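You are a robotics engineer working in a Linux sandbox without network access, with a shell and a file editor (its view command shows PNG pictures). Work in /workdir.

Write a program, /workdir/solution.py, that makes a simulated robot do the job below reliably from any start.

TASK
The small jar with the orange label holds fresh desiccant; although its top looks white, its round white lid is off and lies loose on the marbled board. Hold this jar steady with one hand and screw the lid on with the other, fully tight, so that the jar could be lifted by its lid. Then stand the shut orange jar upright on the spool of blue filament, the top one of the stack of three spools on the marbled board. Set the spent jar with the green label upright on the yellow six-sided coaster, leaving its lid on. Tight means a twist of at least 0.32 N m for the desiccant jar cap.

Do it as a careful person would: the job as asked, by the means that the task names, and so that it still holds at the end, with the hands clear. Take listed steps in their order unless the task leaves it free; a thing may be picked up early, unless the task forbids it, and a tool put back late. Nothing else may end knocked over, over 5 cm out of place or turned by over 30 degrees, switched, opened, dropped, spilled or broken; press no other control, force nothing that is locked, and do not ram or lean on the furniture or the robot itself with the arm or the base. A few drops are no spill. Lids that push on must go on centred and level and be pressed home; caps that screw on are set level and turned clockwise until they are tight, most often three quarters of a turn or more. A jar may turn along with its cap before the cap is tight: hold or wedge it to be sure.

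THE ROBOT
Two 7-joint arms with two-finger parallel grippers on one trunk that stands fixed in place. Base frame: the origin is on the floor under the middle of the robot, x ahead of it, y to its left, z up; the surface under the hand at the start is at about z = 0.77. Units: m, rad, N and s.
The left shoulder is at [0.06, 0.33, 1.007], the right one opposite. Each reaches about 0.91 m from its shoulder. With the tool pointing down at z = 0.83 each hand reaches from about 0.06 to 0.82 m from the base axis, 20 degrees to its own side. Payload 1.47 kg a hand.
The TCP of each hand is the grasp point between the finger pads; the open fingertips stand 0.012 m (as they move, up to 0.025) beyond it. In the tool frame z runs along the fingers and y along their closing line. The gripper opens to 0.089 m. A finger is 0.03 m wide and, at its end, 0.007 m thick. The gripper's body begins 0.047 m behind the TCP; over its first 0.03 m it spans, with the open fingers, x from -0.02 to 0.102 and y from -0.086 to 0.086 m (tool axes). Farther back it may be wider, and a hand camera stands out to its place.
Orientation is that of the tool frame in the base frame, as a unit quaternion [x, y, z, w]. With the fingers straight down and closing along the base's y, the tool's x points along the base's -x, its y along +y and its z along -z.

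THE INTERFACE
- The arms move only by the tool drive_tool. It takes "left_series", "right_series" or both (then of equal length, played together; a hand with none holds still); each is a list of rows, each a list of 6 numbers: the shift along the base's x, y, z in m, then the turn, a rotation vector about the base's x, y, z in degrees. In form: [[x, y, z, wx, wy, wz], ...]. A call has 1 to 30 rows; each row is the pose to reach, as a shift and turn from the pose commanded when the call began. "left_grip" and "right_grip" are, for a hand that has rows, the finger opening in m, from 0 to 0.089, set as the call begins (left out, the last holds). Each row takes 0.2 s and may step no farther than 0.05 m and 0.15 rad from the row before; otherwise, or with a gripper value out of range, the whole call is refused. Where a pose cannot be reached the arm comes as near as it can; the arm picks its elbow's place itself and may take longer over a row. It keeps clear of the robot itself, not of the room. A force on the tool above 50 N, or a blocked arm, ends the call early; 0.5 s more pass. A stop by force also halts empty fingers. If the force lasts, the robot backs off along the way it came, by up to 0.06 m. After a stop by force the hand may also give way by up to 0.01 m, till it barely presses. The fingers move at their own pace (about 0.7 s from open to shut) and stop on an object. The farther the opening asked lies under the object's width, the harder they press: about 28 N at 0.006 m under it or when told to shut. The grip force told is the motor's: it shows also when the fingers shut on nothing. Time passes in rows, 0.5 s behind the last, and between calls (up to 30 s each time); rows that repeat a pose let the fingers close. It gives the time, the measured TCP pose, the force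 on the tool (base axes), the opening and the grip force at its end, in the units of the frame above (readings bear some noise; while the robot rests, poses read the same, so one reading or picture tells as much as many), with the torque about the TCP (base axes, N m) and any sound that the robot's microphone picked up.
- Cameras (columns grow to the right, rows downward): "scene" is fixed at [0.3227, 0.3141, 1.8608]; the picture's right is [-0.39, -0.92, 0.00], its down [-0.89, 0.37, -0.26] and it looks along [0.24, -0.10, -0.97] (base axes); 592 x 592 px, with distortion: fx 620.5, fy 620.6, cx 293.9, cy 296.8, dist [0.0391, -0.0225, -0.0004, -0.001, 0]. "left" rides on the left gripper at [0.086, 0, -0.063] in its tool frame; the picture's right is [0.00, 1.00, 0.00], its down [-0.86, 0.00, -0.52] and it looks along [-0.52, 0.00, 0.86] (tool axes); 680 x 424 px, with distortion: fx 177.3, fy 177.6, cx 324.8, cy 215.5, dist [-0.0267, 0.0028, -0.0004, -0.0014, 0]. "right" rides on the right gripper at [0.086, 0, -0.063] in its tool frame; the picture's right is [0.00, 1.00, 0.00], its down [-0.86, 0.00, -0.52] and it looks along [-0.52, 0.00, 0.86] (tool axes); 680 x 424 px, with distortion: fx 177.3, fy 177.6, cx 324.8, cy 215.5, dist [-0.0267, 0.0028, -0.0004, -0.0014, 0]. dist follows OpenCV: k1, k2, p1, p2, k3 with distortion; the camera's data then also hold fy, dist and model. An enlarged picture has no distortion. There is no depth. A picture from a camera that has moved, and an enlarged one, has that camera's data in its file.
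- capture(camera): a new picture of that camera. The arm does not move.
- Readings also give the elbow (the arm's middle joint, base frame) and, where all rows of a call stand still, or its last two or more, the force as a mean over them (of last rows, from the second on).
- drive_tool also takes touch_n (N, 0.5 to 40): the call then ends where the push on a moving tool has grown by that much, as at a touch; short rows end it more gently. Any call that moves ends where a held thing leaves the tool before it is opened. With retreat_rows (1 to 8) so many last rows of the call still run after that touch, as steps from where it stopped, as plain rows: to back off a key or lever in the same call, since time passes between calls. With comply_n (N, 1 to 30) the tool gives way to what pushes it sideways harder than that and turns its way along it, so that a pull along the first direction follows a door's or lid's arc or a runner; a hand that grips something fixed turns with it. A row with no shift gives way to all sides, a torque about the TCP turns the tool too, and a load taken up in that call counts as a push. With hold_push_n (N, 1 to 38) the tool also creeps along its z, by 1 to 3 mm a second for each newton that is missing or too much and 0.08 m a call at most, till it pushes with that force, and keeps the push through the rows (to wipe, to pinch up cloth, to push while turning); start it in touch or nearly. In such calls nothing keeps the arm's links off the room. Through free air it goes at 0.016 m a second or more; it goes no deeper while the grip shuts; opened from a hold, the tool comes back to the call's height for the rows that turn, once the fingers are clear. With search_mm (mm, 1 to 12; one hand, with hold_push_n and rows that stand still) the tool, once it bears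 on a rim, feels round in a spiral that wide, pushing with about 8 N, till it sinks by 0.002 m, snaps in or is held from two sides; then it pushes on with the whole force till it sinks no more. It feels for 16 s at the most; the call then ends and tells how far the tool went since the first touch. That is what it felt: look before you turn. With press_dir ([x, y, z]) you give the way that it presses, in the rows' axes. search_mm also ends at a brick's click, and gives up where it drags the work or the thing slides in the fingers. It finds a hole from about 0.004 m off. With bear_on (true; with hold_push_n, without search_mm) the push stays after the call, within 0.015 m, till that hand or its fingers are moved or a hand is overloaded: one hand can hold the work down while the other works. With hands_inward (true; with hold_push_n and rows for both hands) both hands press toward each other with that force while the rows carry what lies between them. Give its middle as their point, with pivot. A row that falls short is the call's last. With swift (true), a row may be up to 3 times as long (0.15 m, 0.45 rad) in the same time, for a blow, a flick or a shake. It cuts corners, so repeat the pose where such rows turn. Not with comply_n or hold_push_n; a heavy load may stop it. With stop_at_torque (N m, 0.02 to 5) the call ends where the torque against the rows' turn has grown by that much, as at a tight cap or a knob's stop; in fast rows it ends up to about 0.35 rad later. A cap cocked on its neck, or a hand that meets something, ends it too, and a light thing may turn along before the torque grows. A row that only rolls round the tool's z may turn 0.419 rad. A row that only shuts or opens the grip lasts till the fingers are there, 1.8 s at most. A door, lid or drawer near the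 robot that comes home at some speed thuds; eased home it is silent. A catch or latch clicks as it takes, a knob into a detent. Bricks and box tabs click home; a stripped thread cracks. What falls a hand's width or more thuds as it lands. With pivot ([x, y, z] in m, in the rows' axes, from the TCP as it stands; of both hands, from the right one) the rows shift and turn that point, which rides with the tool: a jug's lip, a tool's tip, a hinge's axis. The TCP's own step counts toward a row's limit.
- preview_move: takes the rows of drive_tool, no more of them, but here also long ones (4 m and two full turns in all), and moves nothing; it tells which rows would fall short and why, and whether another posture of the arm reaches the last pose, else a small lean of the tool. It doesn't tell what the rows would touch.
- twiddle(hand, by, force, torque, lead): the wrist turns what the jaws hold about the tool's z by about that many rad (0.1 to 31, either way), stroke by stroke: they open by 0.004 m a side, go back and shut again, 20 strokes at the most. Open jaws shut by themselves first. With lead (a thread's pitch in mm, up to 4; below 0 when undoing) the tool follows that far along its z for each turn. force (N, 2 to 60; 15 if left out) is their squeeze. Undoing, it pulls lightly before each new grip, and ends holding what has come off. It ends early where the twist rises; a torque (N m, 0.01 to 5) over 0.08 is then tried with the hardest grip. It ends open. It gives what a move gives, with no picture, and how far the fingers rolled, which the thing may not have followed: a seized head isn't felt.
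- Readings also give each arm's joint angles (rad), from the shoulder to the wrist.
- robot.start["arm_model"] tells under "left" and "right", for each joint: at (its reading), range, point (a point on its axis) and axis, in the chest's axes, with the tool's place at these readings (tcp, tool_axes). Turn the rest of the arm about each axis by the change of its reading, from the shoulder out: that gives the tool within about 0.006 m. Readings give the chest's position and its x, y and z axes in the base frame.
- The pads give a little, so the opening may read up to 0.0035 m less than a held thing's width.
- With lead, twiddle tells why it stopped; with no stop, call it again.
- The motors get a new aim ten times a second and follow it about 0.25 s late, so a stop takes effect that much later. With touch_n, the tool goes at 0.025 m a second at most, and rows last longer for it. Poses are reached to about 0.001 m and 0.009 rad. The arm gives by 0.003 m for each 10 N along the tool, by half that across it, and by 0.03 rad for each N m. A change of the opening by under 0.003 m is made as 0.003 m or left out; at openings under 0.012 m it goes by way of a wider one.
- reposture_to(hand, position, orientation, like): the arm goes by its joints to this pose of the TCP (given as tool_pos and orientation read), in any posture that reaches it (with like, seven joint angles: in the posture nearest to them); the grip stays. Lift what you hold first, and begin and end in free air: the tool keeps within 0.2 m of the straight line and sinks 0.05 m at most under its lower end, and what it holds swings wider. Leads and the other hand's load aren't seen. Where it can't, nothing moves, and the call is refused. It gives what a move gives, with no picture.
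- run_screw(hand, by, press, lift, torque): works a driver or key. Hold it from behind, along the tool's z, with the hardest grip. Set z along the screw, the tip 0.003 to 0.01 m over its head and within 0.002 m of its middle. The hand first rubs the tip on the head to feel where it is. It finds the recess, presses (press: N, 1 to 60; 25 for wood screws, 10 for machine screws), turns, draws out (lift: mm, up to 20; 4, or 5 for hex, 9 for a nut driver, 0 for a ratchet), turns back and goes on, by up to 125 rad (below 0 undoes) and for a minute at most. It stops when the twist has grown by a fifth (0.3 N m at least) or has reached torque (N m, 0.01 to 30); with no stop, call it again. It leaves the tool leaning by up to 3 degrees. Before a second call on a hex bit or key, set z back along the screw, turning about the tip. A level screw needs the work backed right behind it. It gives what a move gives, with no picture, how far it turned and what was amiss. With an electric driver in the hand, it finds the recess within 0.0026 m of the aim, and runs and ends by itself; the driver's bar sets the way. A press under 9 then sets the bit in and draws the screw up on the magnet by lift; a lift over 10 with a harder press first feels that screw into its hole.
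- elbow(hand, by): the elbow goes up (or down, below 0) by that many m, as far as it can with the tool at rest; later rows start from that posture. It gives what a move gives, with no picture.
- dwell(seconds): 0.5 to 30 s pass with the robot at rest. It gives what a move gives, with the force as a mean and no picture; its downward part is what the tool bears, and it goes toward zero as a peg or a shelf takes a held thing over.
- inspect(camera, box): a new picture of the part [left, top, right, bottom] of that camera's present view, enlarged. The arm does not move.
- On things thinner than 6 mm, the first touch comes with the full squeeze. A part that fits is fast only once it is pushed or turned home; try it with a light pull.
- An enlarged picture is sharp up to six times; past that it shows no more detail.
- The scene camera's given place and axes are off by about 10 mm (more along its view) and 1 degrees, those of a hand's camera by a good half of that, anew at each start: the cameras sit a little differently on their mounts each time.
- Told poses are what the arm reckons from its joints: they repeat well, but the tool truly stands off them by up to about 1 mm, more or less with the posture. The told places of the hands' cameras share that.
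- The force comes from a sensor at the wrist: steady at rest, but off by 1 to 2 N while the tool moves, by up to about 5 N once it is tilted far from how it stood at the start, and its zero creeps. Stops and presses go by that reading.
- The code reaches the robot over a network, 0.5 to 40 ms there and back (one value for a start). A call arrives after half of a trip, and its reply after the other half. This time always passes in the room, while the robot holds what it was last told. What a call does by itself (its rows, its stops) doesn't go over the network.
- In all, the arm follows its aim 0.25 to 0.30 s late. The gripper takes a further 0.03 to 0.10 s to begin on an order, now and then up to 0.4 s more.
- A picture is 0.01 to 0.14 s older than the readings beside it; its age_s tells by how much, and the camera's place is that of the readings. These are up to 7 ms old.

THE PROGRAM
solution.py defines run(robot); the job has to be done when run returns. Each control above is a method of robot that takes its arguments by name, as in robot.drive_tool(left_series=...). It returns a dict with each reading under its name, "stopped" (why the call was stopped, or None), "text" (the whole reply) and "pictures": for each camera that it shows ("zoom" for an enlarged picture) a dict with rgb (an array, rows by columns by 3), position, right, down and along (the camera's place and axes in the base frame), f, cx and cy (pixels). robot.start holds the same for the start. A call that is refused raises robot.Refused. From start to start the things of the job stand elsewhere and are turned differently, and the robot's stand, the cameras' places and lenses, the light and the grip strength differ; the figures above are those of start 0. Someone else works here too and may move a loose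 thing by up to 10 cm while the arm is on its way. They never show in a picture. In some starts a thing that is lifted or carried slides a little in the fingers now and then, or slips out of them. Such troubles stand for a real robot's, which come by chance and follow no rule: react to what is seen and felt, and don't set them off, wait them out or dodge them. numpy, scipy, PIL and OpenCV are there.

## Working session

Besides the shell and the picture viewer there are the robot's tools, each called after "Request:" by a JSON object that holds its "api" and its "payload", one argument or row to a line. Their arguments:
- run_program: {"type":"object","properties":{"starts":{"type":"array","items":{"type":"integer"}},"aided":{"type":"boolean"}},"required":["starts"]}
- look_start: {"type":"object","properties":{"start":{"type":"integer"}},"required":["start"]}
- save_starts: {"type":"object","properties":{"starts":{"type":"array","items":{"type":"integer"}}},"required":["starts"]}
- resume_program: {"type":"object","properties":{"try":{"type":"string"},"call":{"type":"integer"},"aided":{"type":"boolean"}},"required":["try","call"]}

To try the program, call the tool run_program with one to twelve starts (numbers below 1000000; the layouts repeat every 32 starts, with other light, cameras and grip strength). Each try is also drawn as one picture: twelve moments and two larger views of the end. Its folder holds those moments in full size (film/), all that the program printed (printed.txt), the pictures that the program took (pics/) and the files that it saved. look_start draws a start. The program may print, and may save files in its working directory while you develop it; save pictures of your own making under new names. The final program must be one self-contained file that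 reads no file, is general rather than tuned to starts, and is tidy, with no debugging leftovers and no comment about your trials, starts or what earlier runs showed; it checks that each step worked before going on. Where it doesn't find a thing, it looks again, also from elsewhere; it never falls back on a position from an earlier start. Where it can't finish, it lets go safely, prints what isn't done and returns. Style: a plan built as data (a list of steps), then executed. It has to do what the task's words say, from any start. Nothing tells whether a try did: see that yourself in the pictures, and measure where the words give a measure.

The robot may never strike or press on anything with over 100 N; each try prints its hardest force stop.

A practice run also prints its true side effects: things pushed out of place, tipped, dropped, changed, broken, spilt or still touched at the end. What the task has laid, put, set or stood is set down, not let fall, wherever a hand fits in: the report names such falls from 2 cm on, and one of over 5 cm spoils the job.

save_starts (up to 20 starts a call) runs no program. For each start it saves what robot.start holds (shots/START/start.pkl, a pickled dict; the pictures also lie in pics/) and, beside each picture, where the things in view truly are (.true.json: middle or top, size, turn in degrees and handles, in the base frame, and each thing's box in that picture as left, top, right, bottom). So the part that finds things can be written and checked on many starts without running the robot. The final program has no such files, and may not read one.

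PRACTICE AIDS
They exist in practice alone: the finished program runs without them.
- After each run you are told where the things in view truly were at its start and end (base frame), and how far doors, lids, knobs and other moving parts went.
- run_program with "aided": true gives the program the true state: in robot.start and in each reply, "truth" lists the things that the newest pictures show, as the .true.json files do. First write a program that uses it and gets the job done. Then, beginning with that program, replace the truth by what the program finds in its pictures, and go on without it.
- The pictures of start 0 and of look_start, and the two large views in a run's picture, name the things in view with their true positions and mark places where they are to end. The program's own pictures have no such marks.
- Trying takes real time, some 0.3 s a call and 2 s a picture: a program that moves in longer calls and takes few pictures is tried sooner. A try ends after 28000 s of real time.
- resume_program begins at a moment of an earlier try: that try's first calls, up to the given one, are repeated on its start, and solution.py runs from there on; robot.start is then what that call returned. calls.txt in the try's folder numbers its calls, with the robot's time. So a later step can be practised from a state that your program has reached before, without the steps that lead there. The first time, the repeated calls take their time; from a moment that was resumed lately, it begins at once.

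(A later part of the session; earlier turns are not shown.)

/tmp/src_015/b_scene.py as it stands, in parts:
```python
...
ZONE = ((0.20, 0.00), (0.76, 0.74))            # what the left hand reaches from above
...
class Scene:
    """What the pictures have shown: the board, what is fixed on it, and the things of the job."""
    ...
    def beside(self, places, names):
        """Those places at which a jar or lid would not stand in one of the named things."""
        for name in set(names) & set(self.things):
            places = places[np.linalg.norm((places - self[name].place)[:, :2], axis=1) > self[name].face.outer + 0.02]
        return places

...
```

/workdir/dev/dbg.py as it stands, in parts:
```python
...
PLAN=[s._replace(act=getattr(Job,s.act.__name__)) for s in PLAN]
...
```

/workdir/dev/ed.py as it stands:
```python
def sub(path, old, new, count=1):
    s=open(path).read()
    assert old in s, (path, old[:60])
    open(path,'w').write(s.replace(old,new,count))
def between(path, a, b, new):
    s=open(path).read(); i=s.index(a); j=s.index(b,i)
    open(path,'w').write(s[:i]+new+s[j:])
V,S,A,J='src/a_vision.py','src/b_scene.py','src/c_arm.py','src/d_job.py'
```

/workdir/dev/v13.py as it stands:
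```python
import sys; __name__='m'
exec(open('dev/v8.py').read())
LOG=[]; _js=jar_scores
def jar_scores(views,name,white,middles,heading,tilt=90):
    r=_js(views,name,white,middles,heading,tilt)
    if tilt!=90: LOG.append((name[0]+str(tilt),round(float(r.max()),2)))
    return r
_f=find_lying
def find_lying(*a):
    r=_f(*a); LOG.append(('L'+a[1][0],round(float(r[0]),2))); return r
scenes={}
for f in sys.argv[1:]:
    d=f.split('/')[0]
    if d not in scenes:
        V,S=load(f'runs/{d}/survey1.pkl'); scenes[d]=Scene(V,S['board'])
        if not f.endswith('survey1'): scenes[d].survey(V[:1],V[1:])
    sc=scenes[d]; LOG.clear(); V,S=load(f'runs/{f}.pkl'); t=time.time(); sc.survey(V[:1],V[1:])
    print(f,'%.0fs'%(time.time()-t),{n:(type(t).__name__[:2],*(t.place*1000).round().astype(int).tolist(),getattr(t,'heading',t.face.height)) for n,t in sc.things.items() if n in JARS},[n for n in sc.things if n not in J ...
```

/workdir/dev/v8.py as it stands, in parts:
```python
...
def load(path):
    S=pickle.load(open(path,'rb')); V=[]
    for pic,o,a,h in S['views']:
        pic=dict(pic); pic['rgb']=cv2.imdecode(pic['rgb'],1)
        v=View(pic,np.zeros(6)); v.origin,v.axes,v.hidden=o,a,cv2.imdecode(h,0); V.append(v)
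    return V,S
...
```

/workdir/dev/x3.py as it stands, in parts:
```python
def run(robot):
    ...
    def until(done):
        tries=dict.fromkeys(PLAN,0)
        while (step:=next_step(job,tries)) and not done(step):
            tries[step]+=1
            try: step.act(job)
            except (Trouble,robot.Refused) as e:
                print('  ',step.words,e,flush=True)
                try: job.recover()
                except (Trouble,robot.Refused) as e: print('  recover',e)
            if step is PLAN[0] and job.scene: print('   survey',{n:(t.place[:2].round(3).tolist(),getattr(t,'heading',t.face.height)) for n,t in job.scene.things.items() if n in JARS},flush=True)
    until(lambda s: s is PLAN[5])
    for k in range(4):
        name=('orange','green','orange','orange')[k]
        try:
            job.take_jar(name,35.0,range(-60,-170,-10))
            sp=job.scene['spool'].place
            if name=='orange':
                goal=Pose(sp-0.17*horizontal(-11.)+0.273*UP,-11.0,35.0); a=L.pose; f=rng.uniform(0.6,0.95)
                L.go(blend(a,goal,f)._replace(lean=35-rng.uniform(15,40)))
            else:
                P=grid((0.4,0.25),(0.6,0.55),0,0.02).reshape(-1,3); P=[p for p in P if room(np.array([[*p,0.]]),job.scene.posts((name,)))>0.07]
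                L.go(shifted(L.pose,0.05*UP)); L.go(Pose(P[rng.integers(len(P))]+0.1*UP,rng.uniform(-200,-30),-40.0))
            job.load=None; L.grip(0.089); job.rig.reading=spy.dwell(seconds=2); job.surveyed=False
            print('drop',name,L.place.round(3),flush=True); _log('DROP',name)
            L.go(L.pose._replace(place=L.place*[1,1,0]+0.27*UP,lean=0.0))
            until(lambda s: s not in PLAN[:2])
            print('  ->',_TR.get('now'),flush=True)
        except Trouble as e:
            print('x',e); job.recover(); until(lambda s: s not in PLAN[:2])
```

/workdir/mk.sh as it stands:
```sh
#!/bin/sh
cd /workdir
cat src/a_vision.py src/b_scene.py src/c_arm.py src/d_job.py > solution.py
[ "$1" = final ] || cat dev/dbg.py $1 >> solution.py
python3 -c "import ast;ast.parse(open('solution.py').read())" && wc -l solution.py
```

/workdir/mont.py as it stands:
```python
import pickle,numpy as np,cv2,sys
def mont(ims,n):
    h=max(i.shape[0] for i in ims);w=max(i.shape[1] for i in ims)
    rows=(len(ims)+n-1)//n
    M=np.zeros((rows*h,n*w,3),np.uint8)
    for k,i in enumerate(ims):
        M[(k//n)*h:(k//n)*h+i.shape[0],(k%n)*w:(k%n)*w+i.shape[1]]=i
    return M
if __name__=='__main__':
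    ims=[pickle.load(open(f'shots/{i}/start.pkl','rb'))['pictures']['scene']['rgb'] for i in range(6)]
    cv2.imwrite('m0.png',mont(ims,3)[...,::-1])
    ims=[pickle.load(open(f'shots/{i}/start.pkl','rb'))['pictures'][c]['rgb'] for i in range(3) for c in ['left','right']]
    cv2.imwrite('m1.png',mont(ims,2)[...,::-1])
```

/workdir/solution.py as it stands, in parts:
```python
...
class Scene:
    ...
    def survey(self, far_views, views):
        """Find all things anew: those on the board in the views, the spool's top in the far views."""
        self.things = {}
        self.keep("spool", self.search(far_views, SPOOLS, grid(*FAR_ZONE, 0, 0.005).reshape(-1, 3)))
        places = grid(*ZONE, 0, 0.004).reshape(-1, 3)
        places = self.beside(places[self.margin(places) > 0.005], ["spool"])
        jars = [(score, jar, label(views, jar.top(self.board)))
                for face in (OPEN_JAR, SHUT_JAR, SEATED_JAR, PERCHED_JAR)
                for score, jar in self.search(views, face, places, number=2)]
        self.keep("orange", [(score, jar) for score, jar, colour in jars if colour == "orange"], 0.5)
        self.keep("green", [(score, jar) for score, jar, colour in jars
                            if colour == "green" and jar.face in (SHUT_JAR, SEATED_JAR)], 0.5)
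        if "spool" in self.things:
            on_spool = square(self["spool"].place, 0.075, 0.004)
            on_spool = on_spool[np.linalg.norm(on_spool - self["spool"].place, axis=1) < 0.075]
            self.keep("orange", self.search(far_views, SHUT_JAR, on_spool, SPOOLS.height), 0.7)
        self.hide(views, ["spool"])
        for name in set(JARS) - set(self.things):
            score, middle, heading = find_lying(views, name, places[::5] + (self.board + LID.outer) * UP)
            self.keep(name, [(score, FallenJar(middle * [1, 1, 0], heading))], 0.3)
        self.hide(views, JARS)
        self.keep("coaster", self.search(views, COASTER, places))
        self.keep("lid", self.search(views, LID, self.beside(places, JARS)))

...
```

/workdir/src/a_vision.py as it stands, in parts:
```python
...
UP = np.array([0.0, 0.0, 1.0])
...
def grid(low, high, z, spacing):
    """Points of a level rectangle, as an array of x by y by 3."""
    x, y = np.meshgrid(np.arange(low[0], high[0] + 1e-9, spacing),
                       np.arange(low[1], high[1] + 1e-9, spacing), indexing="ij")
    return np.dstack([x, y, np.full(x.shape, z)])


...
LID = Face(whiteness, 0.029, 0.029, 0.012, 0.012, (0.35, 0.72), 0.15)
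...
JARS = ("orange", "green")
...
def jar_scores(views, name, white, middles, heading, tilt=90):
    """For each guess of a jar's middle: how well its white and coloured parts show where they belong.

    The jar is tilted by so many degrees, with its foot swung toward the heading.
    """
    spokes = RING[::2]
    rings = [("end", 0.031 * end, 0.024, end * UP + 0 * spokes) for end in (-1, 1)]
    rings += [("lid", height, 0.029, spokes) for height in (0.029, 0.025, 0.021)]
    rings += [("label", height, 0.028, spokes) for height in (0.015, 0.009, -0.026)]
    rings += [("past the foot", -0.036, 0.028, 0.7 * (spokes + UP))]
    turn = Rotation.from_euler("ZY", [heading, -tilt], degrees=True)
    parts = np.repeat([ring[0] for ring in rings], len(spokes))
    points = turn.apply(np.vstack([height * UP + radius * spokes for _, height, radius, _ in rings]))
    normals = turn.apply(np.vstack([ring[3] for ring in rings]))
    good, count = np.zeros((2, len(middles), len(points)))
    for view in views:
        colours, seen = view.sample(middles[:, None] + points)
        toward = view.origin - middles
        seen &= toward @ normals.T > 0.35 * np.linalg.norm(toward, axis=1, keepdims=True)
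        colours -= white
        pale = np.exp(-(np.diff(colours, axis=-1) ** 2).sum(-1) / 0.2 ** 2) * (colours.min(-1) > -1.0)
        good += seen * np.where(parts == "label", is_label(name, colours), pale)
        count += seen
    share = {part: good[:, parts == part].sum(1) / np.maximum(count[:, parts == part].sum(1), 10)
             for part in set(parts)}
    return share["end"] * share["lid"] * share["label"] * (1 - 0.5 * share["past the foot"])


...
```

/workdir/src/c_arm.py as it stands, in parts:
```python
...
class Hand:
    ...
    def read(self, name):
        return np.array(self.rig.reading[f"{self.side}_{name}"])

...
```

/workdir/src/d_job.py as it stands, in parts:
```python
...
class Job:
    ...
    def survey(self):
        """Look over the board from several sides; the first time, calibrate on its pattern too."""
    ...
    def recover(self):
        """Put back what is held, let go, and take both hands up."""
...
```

```bash
cd /workdir; python3 - <<'EOF'
exec(open('dev/ed.py').read())
sub(S,'        self.find_lying_jars(views, self.beside(places, JARS))\n','        self.find_lying_jars(views)\n')
sub(S,'''    def find_lying_jars(self, views, places):
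        """Look for the jars that were not seen standing."""
''','''    def find_lying_jars(self, views):
        """Look for the jars that were not seen standing."""
        middles = self.beside(grid(*ZONE, self.board + LID.outer, 0.01).reshape(-1, 3), ["spool", *JARS])
''')
sub(S,'places[::5] + (self.board + LID.outer) * UP)','middles)')
EOF
cat > /tmp/t.py <<'EOF'
import sys; __name__='m'
exec(open('dev/v8.py').read())
for d in sys.argv[1:]:
    V,S=load(f'runs/{d}/survey1.pkl'); sc=Scene(V,S['board']); sc.survey(V[:1],V[1:])
    M=sc.beside(grid(*ZONE, sc.board + LID.outer, 0.01).reshape(-1, 3), ["spool", *JARS])
    print(d,[(round(float(r[0]),2),r[1][:2].round(2).tolist()) for r in (find_lying(V[1:],n,sc.white,M) for n in JARS)],flush=True)
EOF
(python3 /tmp/t.py 016_start16 016_start17 016_start19 016_start26 016_start28 016_start29 016_start3 016_start31 016_start32 015_start18 015_start21 015_start22 015_start23 015_start27 015_start30 > /tmp/b.txt &
python3 dev/v13.py 016_start35/survey4 018_start17/survey4 018_start26/survey4 018_start28/survey5 018_start22/survey2 018_start23/survey2 018_start29/survey3 018_start29/survey6 | sed -e 's/np.float64//g' -e "s/[]['(),]//g" | cut -c1-170; wait); cat /tmp/b.txt
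```

```text
016_start35/survey4 12s {green: Th 499 418 0 0.062 orange: Ly 643 340 0 136.0} spool coaster g0 0.37 g180 0.23 Lo 0.83
018_start17/survey4 24s {orange: Ly 581 335 0 112.0 green: Ly 555 259 0 348.0} spool coaster Lo 0.68 Lg 0.5
018_start26/survey4 23s {orange: Ly 655 480 0 88.0 green: Ly 517 546 0 106.0} spool coaster Lo 0.65 Lg 0.7
018_start28/survey5 15s {orange: Th 481 222 0 0.062 green: Ly 337 284 0 142.0} spool coaster o0 0.53 o180 0.11 Lg 0.49
018_start22/survey2 11s {green: Th 549 421 0 0.062 orange: Ly 562 353 0 50.0} spool coaster g0 0.37 g180 0.17 Lo 0.8
018_start23/survey2 13s {green: Th 501 469 0 0.062 orange: Ly 690 380 0 120.0} spool coaster g0 0.36 g180 0.24 Lo 0.84
018_start29/survey3 10s {orange: Up 733 496 0 0.062 green: Th 500 421 0 0.062} spool coaster o0 0.31 o180 0.67 g0 0.44 g180 0.2
018_start29/survey6 16s {orange: Up 732 495 0 0.062 green: Ly 483 298 0 344.0} spool coaster o0 0.33 o180 0.61 Lg 0.64
016_start16 [(0.07, [0.42, 0.55]), (0.05, [0.54, 0.47])]
016_start17 [(0.1, [0.37, 0.52]), (0.05, [0.36, 0.43])]
016_start19 [(0.06, [0.38, 0.38]), (0.08, [0.76, 0.18])]
016_start26 [(0.09, [0.57, 0.36]), (0.03, [0.54, 0.12])]
016_start28 [(0.08, [0.26, 0.5]), (0.03, [0.77, 0.31])]
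016_start29 [(0.13, [0.72, 0.33]), (0.06, [0.48, 0.03])]
016_start3 [(0.1, [0.72, 0.3]), (0.05, [0.76, 0.27])]
016_start31 [(0.08, [0.3, 0.5]), (0.05, [0.73, 0.18])]
016_start32 [(0.12, [0.73, 0.33]), (0.05, [0.72, 0.18])]
015_start18 [(0.17, [0.68, 0.38]), (0.03, [0.68, 0.22])]
015_start21 [(0.21, [0.2, 0.5]), (0.05, [0.75, 0.24])]
015_start22 [(0.13, [0.44, 0.49]), (0.1, [0.56, 0.44])]
015_start23 [(0.17, [0.37, 0.52]), (0.06, [0.37, 0.46])]
015_start27 [(0.11, [0.28, 0.55]), (0.08, [0.78, 0.54])]
015_start30 [(0.13, [0.23, 0.5]), (0.05, [0.68, 0.25])]
```

```bash
cd /workdir; sed -i "s/getattr(t,'heading',t.face.height))/type(t).__name__[:2],float(getattr(t,'heading',t.face.height)))/" dev/x3.py; sed -i "s/for k in range(4):/for k in range(3):/" dev/x3.py; python3 - <<'EOF'
s=open('dev/x3.py').read()
s=s.replace("            print('x',e); job.recover(); until(lambda s: s not in PLAN[:2])","            print('x',e); job.recover(); until(lambda s: s not in PLAN[:2]); break\n    until(lambda s: False); print('checked',job.checked)")
open('dev/x3.py','w').write(s)
EOF
./mk.sh dev/x3.py
```

```text
1367 solution.py
```

Request:
{"api": "run_program", "payload": {
  "starts": [17,22,23,26,29,28],
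  "aided": true
}}

```text
start 17: the program ran to its end; ended at 1098 s after 683 calls; force stops 0; side effects: gel was dropped, not set down; desiccant jar was let fall 20 cm into its place; picture: runs/019_start17/film.png
truly, at the start (base frame, m): desiccant jar middle [0.373, 0.365, 0.815], turned 18.0 degrees; filament spool middle [0.815, 0.382, 0.951], turned -10.0 degrees; desiccant jar middle [0.5, 0.42, 0.815], turned -90.0 degrees; hexagon coaster middle [0.396, 0.551, 0.789], turned -60.0 degrees; desiccant jar cap middle [0.5, 0.42, 0.842], turned -90.0 degrees; first filament printer head middle [0.646, 0.07, 0.945], slid to 0.0 (shut 0.0, open 0.235); memory stick middle [0.523, 0.03, 0.812], turned 90.0 degrees; first filament printer home button middle [0.494, -0.105, 0.821], slid to -0.0 (shut 0.0, open 0.003); desiccant jar cap middle [0.39, 0.2, 0.792], turned -90.0 degrees; first filament printer feed tube middle [0.697, -0.025, 0.977]; first filament printer heat button middle [0.494, -0.131, 0.821], slid to -0.0 (shut 0.0, open 0.003)
truly, at the end (base frame, m): desiccant jar middle [0.664, 0.338, 0.815], turned 69.0 degrees; filament spool middle [0.815, 0.382, 0.951], turned -10.0 degrees; desiccant jar middle [0.542, 0.381, 0.815], turned 32.0 degrees; hexagon coaster middle [0.396, 0.551, 0.789], turned -60.0 degrees; desiccant jar cap middle [0.542, 0.381, 0.842], turned 32.0 degrees; desiccant jar cap middle [0.664, 0.338, 0.842], turned 59.0 degrees; first filament printer feed button middle [0.494, -0.156, 0.821], slid to -0.0 (shut 0.0, open 0.003); memory stick middle [0.523, 0.03, 0.812], turned 90.0 degrees; first filament printer print button middle [0.494, -0.182, 0.821], slid to -0.0 (shut 0.0, open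 0.003); first filament printer stop button middle [0.494, -0.207, 0.821], slid to -0.0 (shut 0.0, open 0.003); filament spool middle [0.815, 0.377, 0.885], turned -50.0 degrees; first filament printer file button middle [0.52, -0.21, 0.836], slid to -0.0 (shut 0.0, open 0.003); first filament printer wiring loom middle [0.678, 0.222, 0.857]; first filament printer first levelling wheel middle [0.62, 0.035, 0.853], turned to 0.0 degrees (shut -90.0, open 90.0); first filament printer head middle [0.646, 0.07, 0.945], slid to 0.0 (shut 0.0, open 0.235); first filament printer second levelling wheel middle [0.62, -0.141, 0.853], turned to 0.0 degrees (shut -90.0, open 90.0)
truly, parts that move: first filament printer head slides from 0 (shut) to 235 (open) mm: 0 at the start, 0 to 0 on the way, 0 at the end; first filament printer home button slides from 0 (shut) to 3 (open) mm: -0 at the start, -0 to -0 on the way, -0 at the end; first filament printer heat button slides from 0 (shut) to 3 (open) mm: -0 at the start, -0 to -0 on the way, -0 at the end; first filament printer feed button slides from 0 (shut) to 3 (open) mm: -0 at the start, -0 to -0 on the way, -0 at the end; first filament printer print button slides from 0 (shut) to 3 (open) mm: -0 at the start, -0 to -0 on the way, -0 at the end; first filament printer stop button slides from 0 (shut) to 3 (open) mm: -0 at the start, -0 to -0 on the way, -0 at the end; first filament printer file button slides from 0 (shut) to 3 (open) mm: -0 at the start, -0 to -0 on the way, -0 at the end; first filament printer first levelling wheel turns from -90 (shut) to 90 (open) degrees: 0 at the start, 0 to 0 on the way, 0 at the end
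green': ([0.54, 0.381], 'Ly', 342.0)}
   find the things the left hand did not get where it was sent
   survey {'orange': ([0.44, 0.216], 'Th', 0.062), 'green': ([0.54, 0.381], 'Ly', 342.0)}
   find the things the left hand did not get where it was sent
   survey {'orange': ([0.44, 0.216], 'Th', 0.062), 'green': ([0.54, 0.381], 'Ly', 342.0)}
   find the things the left hand did not get where it was sent
   survey {'orange': ([0.44, 0.216], 'Th', 0.062), 'green': ([0.54, 0.381], 'Ly', 342.0)}
   find the things the left hand did not get where it was sent
   survey {'orange': ([0.44, 0.216], 'Th', 0.062), 'green': ([0.54, 0.381], 'Ly', 342.0)}
   find the things the left hand did not get where it was sent
   survey {'orange': ([0.44, 0.216], 'Th', 0.062), 'green': ([0.54, 0.381], 'Ly', 342.0)}
   find the things the left hand did not get where it was sent
   survey {'orange': ([0.44, 0.216], 'Th', 0.062), 'green': ([0.54, 0.381], 'Ly', 342.0)}
   find the things the left hand did not get where it was sent
   survey {'orange': ([0.44, 0.216], 'Th', 0.062), 'green': ([0.54, 0.381], 'Ly', 342.0)}
   find the things the left hand did not get where it was sent
   survey {'orange': ([0.44, 0.216], 'Th', 0.062), 'green': ([0.54, 0.381], 'Ly', 342.0)}
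   find the things the left hand did not get where it was sent
   survey {'orange': ([0.44, 0.216], 'Th', 0.062), 'green': ([0.54, 0.381], 'Ly', 342.0)}
   find the things the left hand did not get where it was sent
   survey {'orange': ([0.44, 0.216], 'Th', 0.062), 'green': ([0.54, 0.381], 'Ly', 342.0)}
   find the things the left hand did not get where it was sent
   survey {'orange': ([0.44, 0.216], 'Th', 0.062), 'green': ([0.54, 0.381], 'Ly', 342.0)}
   find the things the left hand did not get where it was sent
   survey {'orange': ([0.44, 0.216], 'Th', 0.062), 'green': ([0.54, 0.381], 'Ly', 342.0)}
   find the things the left hand did not get where it was sent
   survey {'orange': ([0.44, 0.216], 'Th', 0.062), 'green': ([0.54, 0.381], 'Ly', 342.0)}
   find the things the left hand did not get where it was sent
   survey {'orange': ([0.44, 0.216], 'Th', 0.062), 'green': ([0.54, 0.381], 'Ly', 342.0)}
   find the things the left hand did not get where it was sent
   survey {'orange': ([0.44, 0.216], 'Th', 0.062), 'green': ([0.54, 0.381], 'Ly', 342.0)}
   find the things the left hand did not get where it was sent
   survey {'orange': ([0.44, 0.216], 'Th', 0.062), 'green': ([0.54, 0.381], 'Ly', 342.0)}
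checked False

start 22: the program ran to its end; ended at 493 s after 339 calls; force stops 0; side effects: gel was dropped, not set down; desiccant jar was let fall 18 cm into its place; picture: runs/019_start22/film.png
truly, at the start (base frame, m): desiccant jar middle [0.396, 0.282, 0.815], turned 93.0 degrees; filament spool middle [0.865, 0.382, 0.951], turned -10.0 degrees; desiccant jar middle [0.55, 0.42, 0.815], turned -90.0 degrees; hexagon coaster middle [0.468, 0.531, 0.789], turned -25.0 degrees; desiccant jar cap middle [0.55, 0.42, 0.842], turned -90.0 degrees
truly, at the end (base frame, m): desiccant jar middle [0.607, 0.406, 0.815], turned 142.0 degrees; filament spool middle [0.865, 0.382, 0.951], turned -10.0 degrees; desiccant jar middle [0.467, 0.532, 0.822], turned -90.0 degrees; hexagon coaster middle [0.468, 0.531, 0.789], turned -25.0 degrees; first filament printer home button middle [0.544, -0.105, 0.821], slid to -0.0 (shut 0.0, open 0.003); first filament printer heat button middle [0.544, -0.131, 0.821], slid to -0.0 (shut 0.0, open 0.003); first filament printer feed button middle [0.544, -0.156, 0.821], slid to -0.0 (shut 0.0, open 0.003); memory stick middle [0.573, 0.03, 0.812], turned 90.0 degrees; first filament printer print button middle [0.544, -0.182, 0.821], slid to -0.0 (shut 0.0, open 0.003); desiccant jar cap middle [0.467, 0.532, 0.849], turned -90.0 degrees; first filament printer stop button middle [0.544, -0.207, 0.821], slid to -0.0 (shut 0.0, open 0.003); first filament printer file button middle [0.57, -0.21, 0.836], slid to -0.0 (shut 0.0, open 0.003); desiccant jar cap middle [0.607, 0.406, 0.842], turned 49.0 degrees; first filament printer first levelling wheel middle [0.67, 0.035, 0.853], turned to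 0.0 degrees (shut -90.0, open 90.0); first filament printer head middle [0.696, 0.07, 0.945], slid to 0.0 (shut 0.0, open 0.235); first filament printer second levelling wheel middle [0.67, -0.141, 0.853], turned to 0.0 degrees (shut -90.0, open 90.0)
truly, parts that move: first filament printer home button slides from 0 (shut) to 3 (open) mm: -0 at the start, -0 to -0 on the way, -0 at the end; first filament printer heat button slides from 0 (shut) to 3 (open) mm: -0 at the start, -0 to -0 on the way, -0 at the end; first filament printer feed button slides from 0 (shut) to 3 (open) mm: -0 at the start, -0 to -0 on the way, -0 at the end; first filament printer print button slides from 0 (shut) to 3 (open) mm: -0 at the start, -0 to -0 on the way, -0 at the end; first filament printer stop button slides from 0 (shut) to 3 (open) mm: -0 at the start, -0 to -0 on the way, -0 at the end; first filament printer file button slides from 0 (shut) to 3 (open) mm: -0 at the start, -0 to -0 on the way, -0 at the end; first filament printer first levelling wheel turns from -90 (shut) to 90 (open) degrees: 0 at the start, 0 to 0 on the way, 0 at the end; first filament printer head slides from 0 (shut) to 235 (open) mm: 0 at the start, 0 to 0 on the way, 0 at the end
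   survey {'orange': ([0.397, 0.283], 'Th', 0.059), 'green': ([0.55, 0.42], 'Th', 0.062)}
the lid is tight after 272 degrees, at 0.56 N m
drop orange [0.647 0.387 0.228]
   survey {'orange': ([0.608, 0.405], 'Th', 0.062), 'green': ([0.549, 0.42], 'Th', 0.062)}
  -> [('jar', [607, 406, 815], 142.0, 0), ('jar', [550, 420, 815], -90.0, 0), ('ter', [468, 531, 789], -25.0, 0), ('cap', [550, 420, 842], -90.0, 0), ('cap', [607, 406, 842], 49.0, 0)]
x there is no room for the hand
   survey {'orange': ([0.608, 0.406], 'Th', 0.062), 'green': ([0.549, 0.42], 'Th', 0.062)}
   stand the orange jar on the blue spool there is no room for the hand
   survey {'orange': ([0.608, 0.406], 'Th', 0.062), 'green': ([0.549, 0.421], 'Th', 0.062)}
   stand the orange jar on the blue spool there is no room for the hand
   survey {'orange': ([0.608, 0.406], 'Th', 0.062), 'green': ([0.549, 0.421], 'Th', 0.062)}
   stand the orange jar on the blue spool there is no room for the hand
   survey {'orange': ([0.608, 0.406], 'Th', 0.062), 'green': ([0.549, 0.421], 'Th', 0.062)}
   stand the orange jar on the blue spool there is no room for the hand
   survey {'orange': ([0.608, 0.406], 'Th', 0.062), 'green': ([0.549, 0.42], 'Th', 0.062)}
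   stand the orange jar on the blue spool there is no room for the hand
   survey {'orange': ([0.608, 0.406], 'Th', 0.062), 'green': ([0.549, 0.42], 'Th', 0.062)}
checked False

start 23: the program ran to its end; ended at 723 s after 464 calls; force stops 0; side effects: none; picture: runs/019_start23/film.png
truly, at the start (base frame, m): desiccant jar middle [0.343, 0.409, 0.815], turned -50.0 degrees; filament spool middle [0.815, 0.432, 0.951], turned -10.0 degrees; desiccant jar middle [0.5, 0.47, 0.815], turned -90.0 degrees; hexagon coaster middle [0.391, 0.541, 0.789], turned 74.0 degrees; desiccant jar cap middle [0.5, 0.47, 0.842], turned -90.0 degrees; desiccant jar cap middle [0.39, 0.25, 0.792], turned -90.0 degrees; first filament printer home button middle [0.494, -0.055, 0.821], slid to -0.0 (shut 0.0, open 0.003); first filament printer head middle [0.646, 0.12, 0.945], slid to 0.0 (shut 0.0, open 0.235); first filament printer heat button middle [0.494, -0.081, 0.821], slid to -0.0 (shut 0.0, open 0.003)
truly, at the end (base frame, m): desiccant jar middle [0.79, 0.435, 1.013], turned 161.0 degrees; filament spool middle [0.815, 0.432, 0.951], turned -10.0 degrees; desiccant jar middle [0.394, 0.543, 0.822], turned 141.0 degrees; hexagon coaster middle [0.391, 0.541, 0.789], turned 74.0 degrees; first filament printer home button middle [0.494, -0.055, 0.821], slid to -0.0 (shut 0.0, open 0.003); first filament printer heat button middle [0.494, -0.081, 0.821], slid to -0.0 (shut 0.0, open 0.003); first filament printer feed button middle [0.494, -0.106, 0.821], slid to -0.0 (shut 0.0, open 0.003); first filament printer print button middle [0.494, -0.132, 0.821], slid to -0.0 (shut 0.0, open 0.003); first filament printer stop button middle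 [0.494, -0.157, 0.821], slid to -0.0 (shut 0.0, open 0.003); first filament printer file button middle [0.52, -0.16, 0.836], slid to -0.0 (shut 0.0, open 0.003); memory stick middle [0.523, 0.08, 0.812], turned 90.0 degrees; desiccant jar cap middle [0.394, 0.543, 0.849], turned 141.0 degrees; first filament printer second levelling wheel middle [0.62, -0.091, 0.853], turned to 0.0 degrees (shut -90.0, open 90.0); first filament printer power switch middle [0.605, -0.148, 0.838], turned to -9.0 degrees (shut -9.0, open 9.0); first filament printer first levelling wheel middle [0.62, 0.085, 0.853], turned to 0.0 degrees (shut -90.0, open 90.0); first filament printer head middle [0.646, 0.12, 0.944], slid to 0.0 (shut 0.0, open 0.235)
truly, parts that move: first filament printer home button slides from 0 (shut) to 3 (open) mm: -0 at the start, -0 to -0 on the way, -0 at the end; first filament printer head slides from 0 (shut) to 235 (open) mm: 0 at the start, 0 to 0 on the way, 0 at the end; first filament printer heat button slides from 0 (shut) to 3 (open) mm: -0 at the start, -0 to -0 on the way, -0 at the end; first filament printer feed button slides from 0 (shut) to 3 (open) mm: -0 at the start, -0 to -0 on the way, -0 at the end; first filament printer print button slides from 0 (shut) to 3 (open) mm: -0 at the start, -0 to -0 on the way, -0 at the end; first filament printer stop button slides from 0 (shut) to 3 (open) mm: -0 at the start, -0 to -0 on the way, -0 at the end; first filament printer file button slides from 0 (shut) to 3 (open) mm: -0 at the start, -0 to -0 on the way, -0 at the end; first filament printer second levelling wheel turns from -90 (shut) to 90 (open) degrees: 0 at the start, 0 to 0 on the way, 0 at the end
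   survey {'orange': ([0.344, 0.409], 'Th', 0.059), 'green': ([0.501, 0.469], 'Th', 0.062)}
the lid is tight after 267 degrees, at 0.56 N m
drop orange [0.627 0.452 0.251]
   survey {'green': ([0.501, 0.469], 'Th', 0.062), 'orange': ([0.615, 0.338], 'Ly', 84.0)}
   stand up a jar that has fallen over the left hand met something
   survey {'green': ([0.501, 0.469], 'Th', 0.062), 'orange': ([0.615, 0.338], 'Ly', 84.0)}
   stand up a jar that has fallen over the left hand met something
   survey {'green': ([0.501, 0.469], 'Th', 0.062), 'orange': ([0.615, 0.338], 'Ly', 84.0)}
   survey {'green': ([0.501, 0.469], 'Th', 0.062), 'orange': ([0.439, 0.28], 'Ly', 88.0)}
   survey {'orange': ([0.439, 0.275], 'Th', 0.062), 'green': ([0.501, 0.469], 'Th', 0.062)}
  -> [('jar', [439, 276, 815], 72.0, 0), ('jar', [500, 470, 815], -90.0, 0), ('ter', [391, 541, 789], 74.0, 0), ('cap', [439, 276, 842], 128.0, 0), ('cap', [500, 470, 842], -90.0, 0)]
drop green [0.48 0.39 0.1 ]
   survey {'orange': ([0.439, 0.275], 'Th', 0.062), 'green': ([0.479, 0.456], 'Ly', 6.0)}
   survey {'orange': ([0.439, 0.275], 'Th', 0.062), 'green': ([0.564, 0.422], 'Th', 0.062)}
  -> [('jar', [439, 276, 815], 72.0, 0), ('jar', [563, 423, 815], 141.0, 0), ('ter', [391, 541, 789], 74.0, 0), ('cap', [439, 276, 842], 128.0, 0), ('cap', [563, 423, 842], 141.0, 0)]
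drop orange [0.636 0.45  0.259]
   survey {'green': ([0.564, 0.422], 'Th', 0.062), 'orange': ([0.697, 0.543], 'Ly', 230.0)}
   survey {'green': ([0.564, 0.421], 'Th', 0.062), 'orange': ([0.438, 0.28], 'Ly', 224.0)}
   survey {'orange': ([0.442, 0.281], 'Th', 0.062), 'green': ([0.564, 0.422], 'Th', 0.062)}
  -> [('jar', [441, 283, 815], 98.0, 0), ('jar', [563, 423, 815], 141.0, 0), ('ter', [391, 541, 789], 74.0, 0), ('cap', [441, 283, 842], 155.0, 0), ('cap', [563, 423, 842], 141.0, 0)]
checked True

start 26: the program ran to its end; ended at 567 s after 386 calls; force stops 0; side effects: gel was dropped, not set down; picture: runs/019_start26/film.png
truly, at the start (base frame, m): desiccant jar middle [0.478, 0.315, 0.815], turned -38.0 degrees; filament spool middle [0.815, 0.382, 0.951], turned -10.0 degrees; desiccant jar middle [0.5, 0.42, 0.815], turned -90.0 degrees; hexagon coaster middle [0.585, 0.325, 0.789], turned -80.0 degrees; first filament printer head middle [0.646, 0.07, 0.945], slid to 0.0 (shut 0.0, open 0.235); memory stick middle [0.523, 0.03, 0.812], turned 90.0 degrees; first filament printer feed tube middle [0.697, -0.025, 0.977]; first filament printer home button middle [0.494, -0.105, 0.821], slid to -0.0 (shut 0.0, open 0.003); first filament printer heat button middle [0.494, -0.131, 0.821], slid to -0.0 (shut 0.0, open 0.003); first filament printer gantry middle [0.707, 0.029, 0.962], slid to -0.0004 (shut -0.012, open 0.2); first filament printer first levelling wheel middle [0.62, 0.035, 0.853], turned to 0.0 degrees (shut -90.0, open 90.0); first filament printer extruder lever middle [0.731, 0.065, 1.011], turned to 0.0 degrees (shut 0.0, open 40.0); first filament printer feed button middle [0.494, -0.156, 0.821], slid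 to -0.0 (shut 0.0, open 0.003); desiccant jar cap middle [0.5, 0.42, 0.842], turned -90.0 degrees; first filament printer middle [0.68, -0.012, 1.098], turned -90.0 degrees; first filament printer print button middle [0.494, -0.182, 0.821], slid to -0.0 (shut 0.0, open 0.003)
truly, at the end (base frame, m): desiccant jar middle [0.792, 0.386, 1.013], turned 23.0 degrees; filament spool middle [0.815, 0.382, 0.951], turned -10.0 degrees; desiccant jar middle [0.601, 0.324, 0.822], turned -134.0 degrees; hexagon coaster middle [0.601, 0.323, 0.789], turned -63.0 degrees; first filament printer home button middle [0.494, -0.105, 0.821], slid to -0.0 (shut 0.0, open 0.003); first filament printer heat button middle [0.494, -0.131, 0.821], slid to -0.0 (shut 0.0, open 0.003); first filament printer feed button middle [0.494, -0.156, 0.821], slid to -0.0 (shut 0.0, open 0.003); memory stick middle [0.523, 0.03, 0.812], turned 90.0 degrees; first filament printer print button middle [0.494, -0.182, 0.821], slid to -0.0 (shut 0.0, open 0.003); first filament printer stop button middle [0.494, -0.207, 0.821], slid to -0.0 (shut 0.0, open 0.003); first filament printer file button middle [0.52, -0.21, 0.836], slid to -0.0 (shut 0.0, open 0.003); first filament printer first levelling wheel middle [0.62, 0.035, 0.853], turned to 0.0 degrees (shut -90.0, open 90.0); first filament printer head middle [0.646, 0.07, 0.945], slid to 0.0 (shut 0.0, open 0.235); first filament printer power switch middle [0.605, -0.198, 0.838], turned to -9.0 degrees (shut -9.0, open 9.0); desiccant jar cap middle [0.601, 0.324, 0.849], turned -134.0 degrees; first filament printer feed tube middle [0.697, -0.025, 0.977]
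truly, parts that move: first filament printer head slides from 0 (shut) to 235 (open) mm: 0 at the start, 0 to 0 on the way, 0 at the end; first filament printer home button slides from 0 (shut) to 3 (open) mm: -0 at the start, -0 to -0 on the way, -0 at the end; first filament printer heat button slides from 0 (shut) to 3 (open) mm: -0 at the start, -0 to -0 on the way, -0 at the end; first filament printer gantry slides from -12 (shut) to 200 (open) mm: -0.4 at the start, -0.4 to -0.4 on the way, -0.4 at the end; first filament printer first levelling wheel turns from -90 (shut) to 90 (open) degrees: 0 at the start, 0 to 0 on the way, 0 at the end; first filament printer extruder lever turns from 0 (shut) to 40 (open) degrees: 0 at the start, 0 to 0 on the way, 0 at the end; first filament printer feed button slides from 0 (shut) to 3 (open) mm: -0 at the start, -0 to -0 on the way, -0 at the end; first filament printer print button slides from 0 (shut) to 3 (open) mm: -0 at the start, -0 to -0 on the way, -0 at the end
   survey {'orange': ([0.48, 0.316], 'Th', 0.059), 'green': ([0.502, 0.421], 'Th', 0.062)}
the lid is tight after 265 degrees, at 0.60 N m
drop orange [0.599 0.379 0.216]
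   survey {'green': ([0.501, 0.421], 'Th', 0.062), 'orange': ([0.546, 0.473], 'Ly', 296.0)}
   survey {'green': ([0.501, 0.421], 'Th', 0.062), 'orange': ([0.438, 0.221], 'Ly', 268.0)}
   survey {'orange': ([0.44, 0.224], 'Th', 0.062), 'green': ([0.501, 0.421], 'Th', 0.062)}
  -> [('jar', [439, 223, 815], -37.0, 0), ('jar', [499, 420, 815], -90.0, 0), ('ter', [587, 327, 789], -80.0, 0), ('cap', [439, 223, 842], 8.0, 0), ('cap', [499, 420, 842], -90.0, 0)]
drop green [0.54  0.509 0.1  ]
   survey {'orange': ([0.44, 0.223], 'Th', 0.062), 'green': ([0.544, 0.499], 'Ly', 104.0)}
   survey {'orange': ([0.439, 0.224], 'Th', 0.062), 'green': ([0.46, 0.518], 'Th', 0.062)}
  -> [('jar', [439, 223, 815], -37.0, 0), ('jar', [460, 517, 815], -94.0, 0), ('ter', [587, 327, 789], -80.0, 0), ('cap', [439, 223, 842], 8.0, 0), ('cap', [460, 517, 842], -94.0, 0)]
drop orange [0.613 0.381 0.237]
   survey {'green': ([0.46, 0.518], 'Th', 0.062), 'orange': ([0.596, 0.436], 'Ly', 348.0)}
   survey {'orange': ([0.44, 0.222], 'Th', 0.062), 'green': ([0.46, 0.518], 'Th', 0.062)}
  -> [('jar', [439, 222, 815], -36.0, 0), ('jar', [460, 517, 815], -94.0, 0), ('ter', [601, 323, 789], -63.0, 0), ('cap', [439, 222, 842], 9.0, 0), ('cap', [460, 517, 842], -94.0, 0)]
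checked True

start 29: the program ran to its end; ended at 446 s after 312 calls; force stops 0; side effects: gel was dropped, not set down; picture: runs/019_start29/film.png
truly, at the start (base frame, m): desiccant jar middle [0.378, 0.327, 0.815], turned 113.0 degrees; filament spool middle [0.815, 0.382, 0.951], turned -10.0 degrees; desiccant jar middle [0.5, 0.42, 0.815], turned -90.0 degrees; hexagon coaster middle [0.48, 0.553, 0.789], turned -151.0 degrees; first filament printer head middle [0.646, 0.07, 0.945], slid to 0.0 (shut 0.0, open 0.235); first filament printer feed tube middle [0.697, -0.025, 0.977]; desiccant jar cap middle [0.5, 0.42, 0.842], turned -90.0 degrees; memory stick middle [0.523, 0.03, 0.812], turned 90.0 degrees; first filament printer gantry middle [0.707, 0.029, 0.962], slid to -0.0004 (shut -0.012, open 0.2); first filament printer home button middle [0.494, -0.105, 0.821], slid to -0.0 (shut 0.0, open 0.003); first filament printer extruder lever middle [0.731, 0.065, 1.011], turned to 0.0 degrees (shut 0.0, open 40.0); first filament printer heat button middle [0.494, -0.131, 0.821], slid to -0.0 (shut 0.0, open 0.003); first filament printer first levelling wheel middle [0.62, 0.035, 0.853], turned to 0.0 degrees (shut -90.0, open 90.0); desktop computer power button middle [0.26, 0.776, 0.891], slid to -0.0 (shut 0.0, open 0.003); first filament printer feed button middle [0.494, -0.156, 0.821], slid to -0.0 (shut 0.0, open 0.003); first filament printer middle [0.68, -0.012, 1.098], turned -90.0 degrees
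truly, at the end (base frame, m): desiccant jar middle [0.789, 0.387, 1.013], turned 8.0 degrees; filament spool middle [0.815, 0.382, 0.951], turned -10.0 degrees; desiccant jar middle [0.48, 0.553, 0.822], turned -126.0 degrees; hexagon coaster middle [0.48, 0.553, 0.789], turned -151.0 degrees; first filament printer home button middle [0.494, -0.105, 0.821], slid to -0.0 (shut 0.0, open 0.003); first filament printer heat button middle [0.494, -0.131, 0.821], slid to -0.0 (shut 0.0, open 0.003); first filament printer feed button middle [0.494, -0.156, 0.821], slid to -0.0 (shut 0.0, open 0.003); memory stick middle [0.523, 0.03, 0.812], turned 90.0 degrees; first filament printer print button middle [0.494, -0.182, 0.821], slid to -0.0 (shut 0.0, open 0.003); first filament printer stop button middle [0.494, -0.207, 0.821], slid to -0.0 (shut 0.0, open 0.003); first filament printer file button middle [0.52, -0.21, 0.836], slid to -0.0 (shut 0.0, open 0.003); first filament printer first levelling wheel middle [0.62, 0.035, 0.853], turned to 0.0 degrees (shut -90.0, open 90.0); desiccant jar cap middle [0.48, 0.553, 0.849], turned -126.0 degrees; first filament printer head middle [0.646, 0.07, 0.945], slid to 0.0 (shut 0.0, open 0.235); first filament printer second levelling wheel middle [0.62, -0.141, 0.853], turned to 0.0 degrees (shut -90.0, open 90.0); first filament printer power switch middle [0.605, -0.198, 0.838], turned to -9.0 degrees (shut -9.0, open 9.0)
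truly, parts that move: first filament printer head slides from 0 (shut) to 235 (open) mm: 0 at the start, 0 to 0 on the way, 0 at the end; first filament printer gantry slides from -12 (shut) to 200 (open) mm: -0.4 at the start, -0.4 to -0.4 on the way, -0.4 at the end; first filament printer home button slides from 0 (shut) to 3 (open) mm: -0 at the start, -0 to -0 on the way, -0 at the end; first filament printer extruder lever turns from 0 (shut) to 40 (open) degrees: 0 at the start, 0 to 0 on the way, 0 at the end; first filament printer heat button slides from 0 (shut) to 3 (open) mm: -0 at the start, -0 to -0 on the way, -0 at the end; first filament printer first levelling wheel turns from -90 (shut) to 90 (open) degrees: 0 at the start, 0 to 0 on the way, 0 at the end; desktop computer power button slides from 0 (shut) to 3 (open) mm: -0 at the start, -0 to -0 on the way, -0 at the end; first filament printer feed button slides from 0 (shut) to 3 (open) mm: -0 at the start, -0 to -0 on the way, -0 at the end
   survey {'orange': ([0.378, 0.328], 'Th', 0.059), 'green': ([0.499, 0.421], 'Th', 0.062)}
the lid is tight after 265 degrees, at 0.56 N m
drop orange [0.596 0.399 0.235]
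   survey {'green': ([0.486, 0.429], 'Th', 0.062), 'orange': ([0.508, 0.351], 'Ly', 40.0)}
   survey {'green': ([0.486, 0.429], 'Th', 0.062), 'orange': ([0.46, 0.242], 'Ly', 48.0)}
   survey {'orange': ([0.458, 0.237], 'Th', 0.062), 'green': ([0.486, 0.429], 'Th', 0.062)}
  -> [('jar', [458, 237, 815], -153.0, 0), ('jar', [487, 428, 815], -93.0, 0), ('ter', [480, 553, 789], -151.0, 0), ('cap', [458, 237, 842], 101.0, 0), ('cap', [487, 428, 842], -93.0, 0)]
drop green [0.399 0.35  0.1  ]
   survey {'orange': ([0.458, 0.237], 'Th', 0.062), 'green': ([0.452, 0.346], 'Th', 0.062)}
  -> [('jar', [458, 237, 815], -153.0, 0), ('jar', [453, 346, 815], -127.0, 0), ('ter', [480, 553, 789], -151.0, 0), ('cap', [458, 237, 842], 101.0, 0), ('cap', [453, 346, 842], -127.0, 0)]
drop orange [0.628 0.395 0.25 ]
   survey {'orange': ([0.648, 0.387], 'Th', 0.062), 'green': ([0.452, 0.346], 'Th', 0.062)}
  -> [('jar', [649, 386, 815], -41.0, 0), ('jar', [453, 346, 815], -127.0, 0), ('ter', [480, 553, 789], -151.0, 0), ('cap', [453, 346, 842], -127.0, 0), ('cap', [649, 386, 842], -147.0, 0)]
checked True

start 28: the program ran to its end; ended at 576 s after 406 calls; force stops 0; side effects: gel was dropped, not set down; picture: runs/019_start28/film.png
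truly, at the start (base frame, m): desiccant jar middle [0.352, 0.328, 0.815], turned -44.0 degrees; filament spool middle [0.815, 0.432, 0.951], turned -10.0 degrees; desiccant jar middle [0.5, 0.47, 0.815], turned -90.0 degrees; hexagon coaster middle [0.491, 0.361, 0.789], turned -39.0 degrees; desiccant jar cap middle [0.5, 0.47, 0.842], turned -90.0 degrees; desiccant jar cap middle [0.39, 0.25, 0.792], turned -90.0 degrees; first filament printer head middle [0.646, 0.12, 0.945], slid to 0.0 (shut 0.0, open 0.235); first filament printer home button middle [0.494, -0.055, 0.821], slid to -0.0 (shut 0.0, open 0.003); memory stick middle [0.523, 0.08, 0.812], turned 90.0 degrees; first filament printer heat button middle [0.494, -0.081, 0.821], slid to -0.0 (shut 0.0, open 0.003); first filament printer feed tube middle [0.697, 0.025, 0.977]
truly, at the end (base frame, m): desiccant jar middle [0.788, 0.435, 1.013], turned -3.0 degrees; filament spool middle [0.815, 0.432, 0.951], turned -10.0 degrees; desiccant jar middle [0.489, 0.264, 0.822], turned -103.0 degrees; hexagon coaster middle [0.488, 0.262, 0.789], turned -39.0 degrees; first filament printer home button middle [0.494, -0.055, 0.821], slid to -0.0 (shut 0.0, open 0.003); first filament printer heat button middle [0.494, -0.081, 0.821], slid to -0.0 (shut 0.0, open 0.003); first filament printer feed button middle [0.494, -0.106, 0.821], slid to -0.0 (shut 0.0, open 0.003); first filament printer print button middle [0.494, -0.132, 0.821], slid to -0.0 (shut 0.0, open 0.003); first filament printer stop button middle [0.494, -0.157, 0.821], slid to -0.0 (shut 0.0, open 0.003); first filament printer file button middle [0.52, -0.16, 0.836], slid to -0.0 (shut 0.0, open 0.003); memory stick middle [0.523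, 0.08, 0.812], turned 90.0 degrees; first filament printer second levelling wheel middle [0.62, -0.091, 0.853], turned to 0.0 degrees (shut -90.0, open 90.0); first filament printer power switch middle [0.605, -0.148, 0.838], turned to -9.0 degrees (shut -9.0, open 9.0); first filament printer first levelling wheel middle [0.62, 0.085, 0.853], turned to 0.0 degrees (shut -90.0, open 90.0); desiccant jar cap middle [0.489, 0.264, 0.849], turned -103.0 degrees; first filament printer head middle [0.646, 0.12, 0.945], slid to 0.0 (shut 0.0, open 0.235)
truly, parts that move: first filament printer head slides from 0 (shut) to 235 (open) mm: 0 at the start, 0 to 0 on the way, 0 at the end; first filament printer home button slides from 0 (shut) to 3 (open) mm: -0 at the start, -0 to -0 on the way, -0 at the end; first filament printer heat button slides from 0 (shut) to 3 (open) mm: -0 at the start, -0 to -0 on the way, -0 at the end; first filament printer feed button slides from 0 (shut) to 3 (open) mm: -0 at the start, -0 to -0 on the way, -0 at the end; first filament printer print button slides from 0 (shut) to 3 (open) mm: -0 at the start, -0 to -0 on the way, -0 at the end; first filament printer stop button slides from 0 (shut) to 3 (open) mm: -0 at the start, -0 to -0 on the way, -0 at the end; first filament printer file button slides from 0 (shut) to 3 (open) mm: -0 at the start, -0 to -0 on the way, -0 at the end; first filament printer second levelling wheel turns from -90 (shut) to 90 (open) degrees: 0 at the start, 0 to 0 on the way, 0 at the end
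   survey {'orange': ([0.353, 0.328], 'Th', 0.059), 'green': ([0.5, 0.471], 'Th', 0.062)}
the lid is tight after 264 degrees, at 0.56 N m
drop orange [0.632 0.455 0.258]
   survey {'green': ([0.491, 0.47], 'Th', 0.062), 'orange': ([0.566, 0.526], 'Ly', 354.0)}
   survey {'green': ([0.491, 0.47], 'Th', 0.062), 'orange': ([0.584, 0.381], 'Ly', 2.0)}
   survey {'orange': ([0.581, 0.382], 'Th', 0.062), 'green': ([0.491, 0.47], 'Th', 0.062)}
  -> [('jar', [581, 382, 815], 42.0, 0), ('jar', [491, 469, 815], -93.0, 0), ('ter', [488, 262, 789], -39.0, 0), ('cap', [581, 382, 842], 93.0, 0), ('cap', [491, 469, 842], -93.0, 0)]
drop green [0.4  0.39 0.1 ]
   survey {'orange': ([0.581, 0.382], 'Th', 0.062), 'green': ([0.41, 0.39], 'Ly', 152.0)}
   survey {'orange': ([0.581, 0.382], 'Th', 0.062), 'green': ([0.462, 0.539], 'Th', 0.062)}
  -> [('jar', [581, 382, 815], 42.0, 0), ('jar', [462, 538, 815], -83.0, 0), ('ter', [488, 262, 789], -39.0, 0), ('cap', [581, 382, 842], 93.0, 0)]
drop orange [0.625 0.433 0.199]
   survey {'green': ([0.462, 0.539], 'Th', 0.062), 'orange': ([0.544, 0.397], 'Ly', 26.0)}
   survey {'orange': ([0.582, 0.422], 'Th', 0.062), 'green': ([0.462, 0.539], 'Th', 0.062)}
  -> [('jar', [581, 421, 815], -66.0, 0), ('jar', [462, 538, 815], -83.0, 0), ('ter', [488, 262, 789], -39.0, 0), ('cap', [581, 421, 842], -15.0, 0)]
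checked True
```

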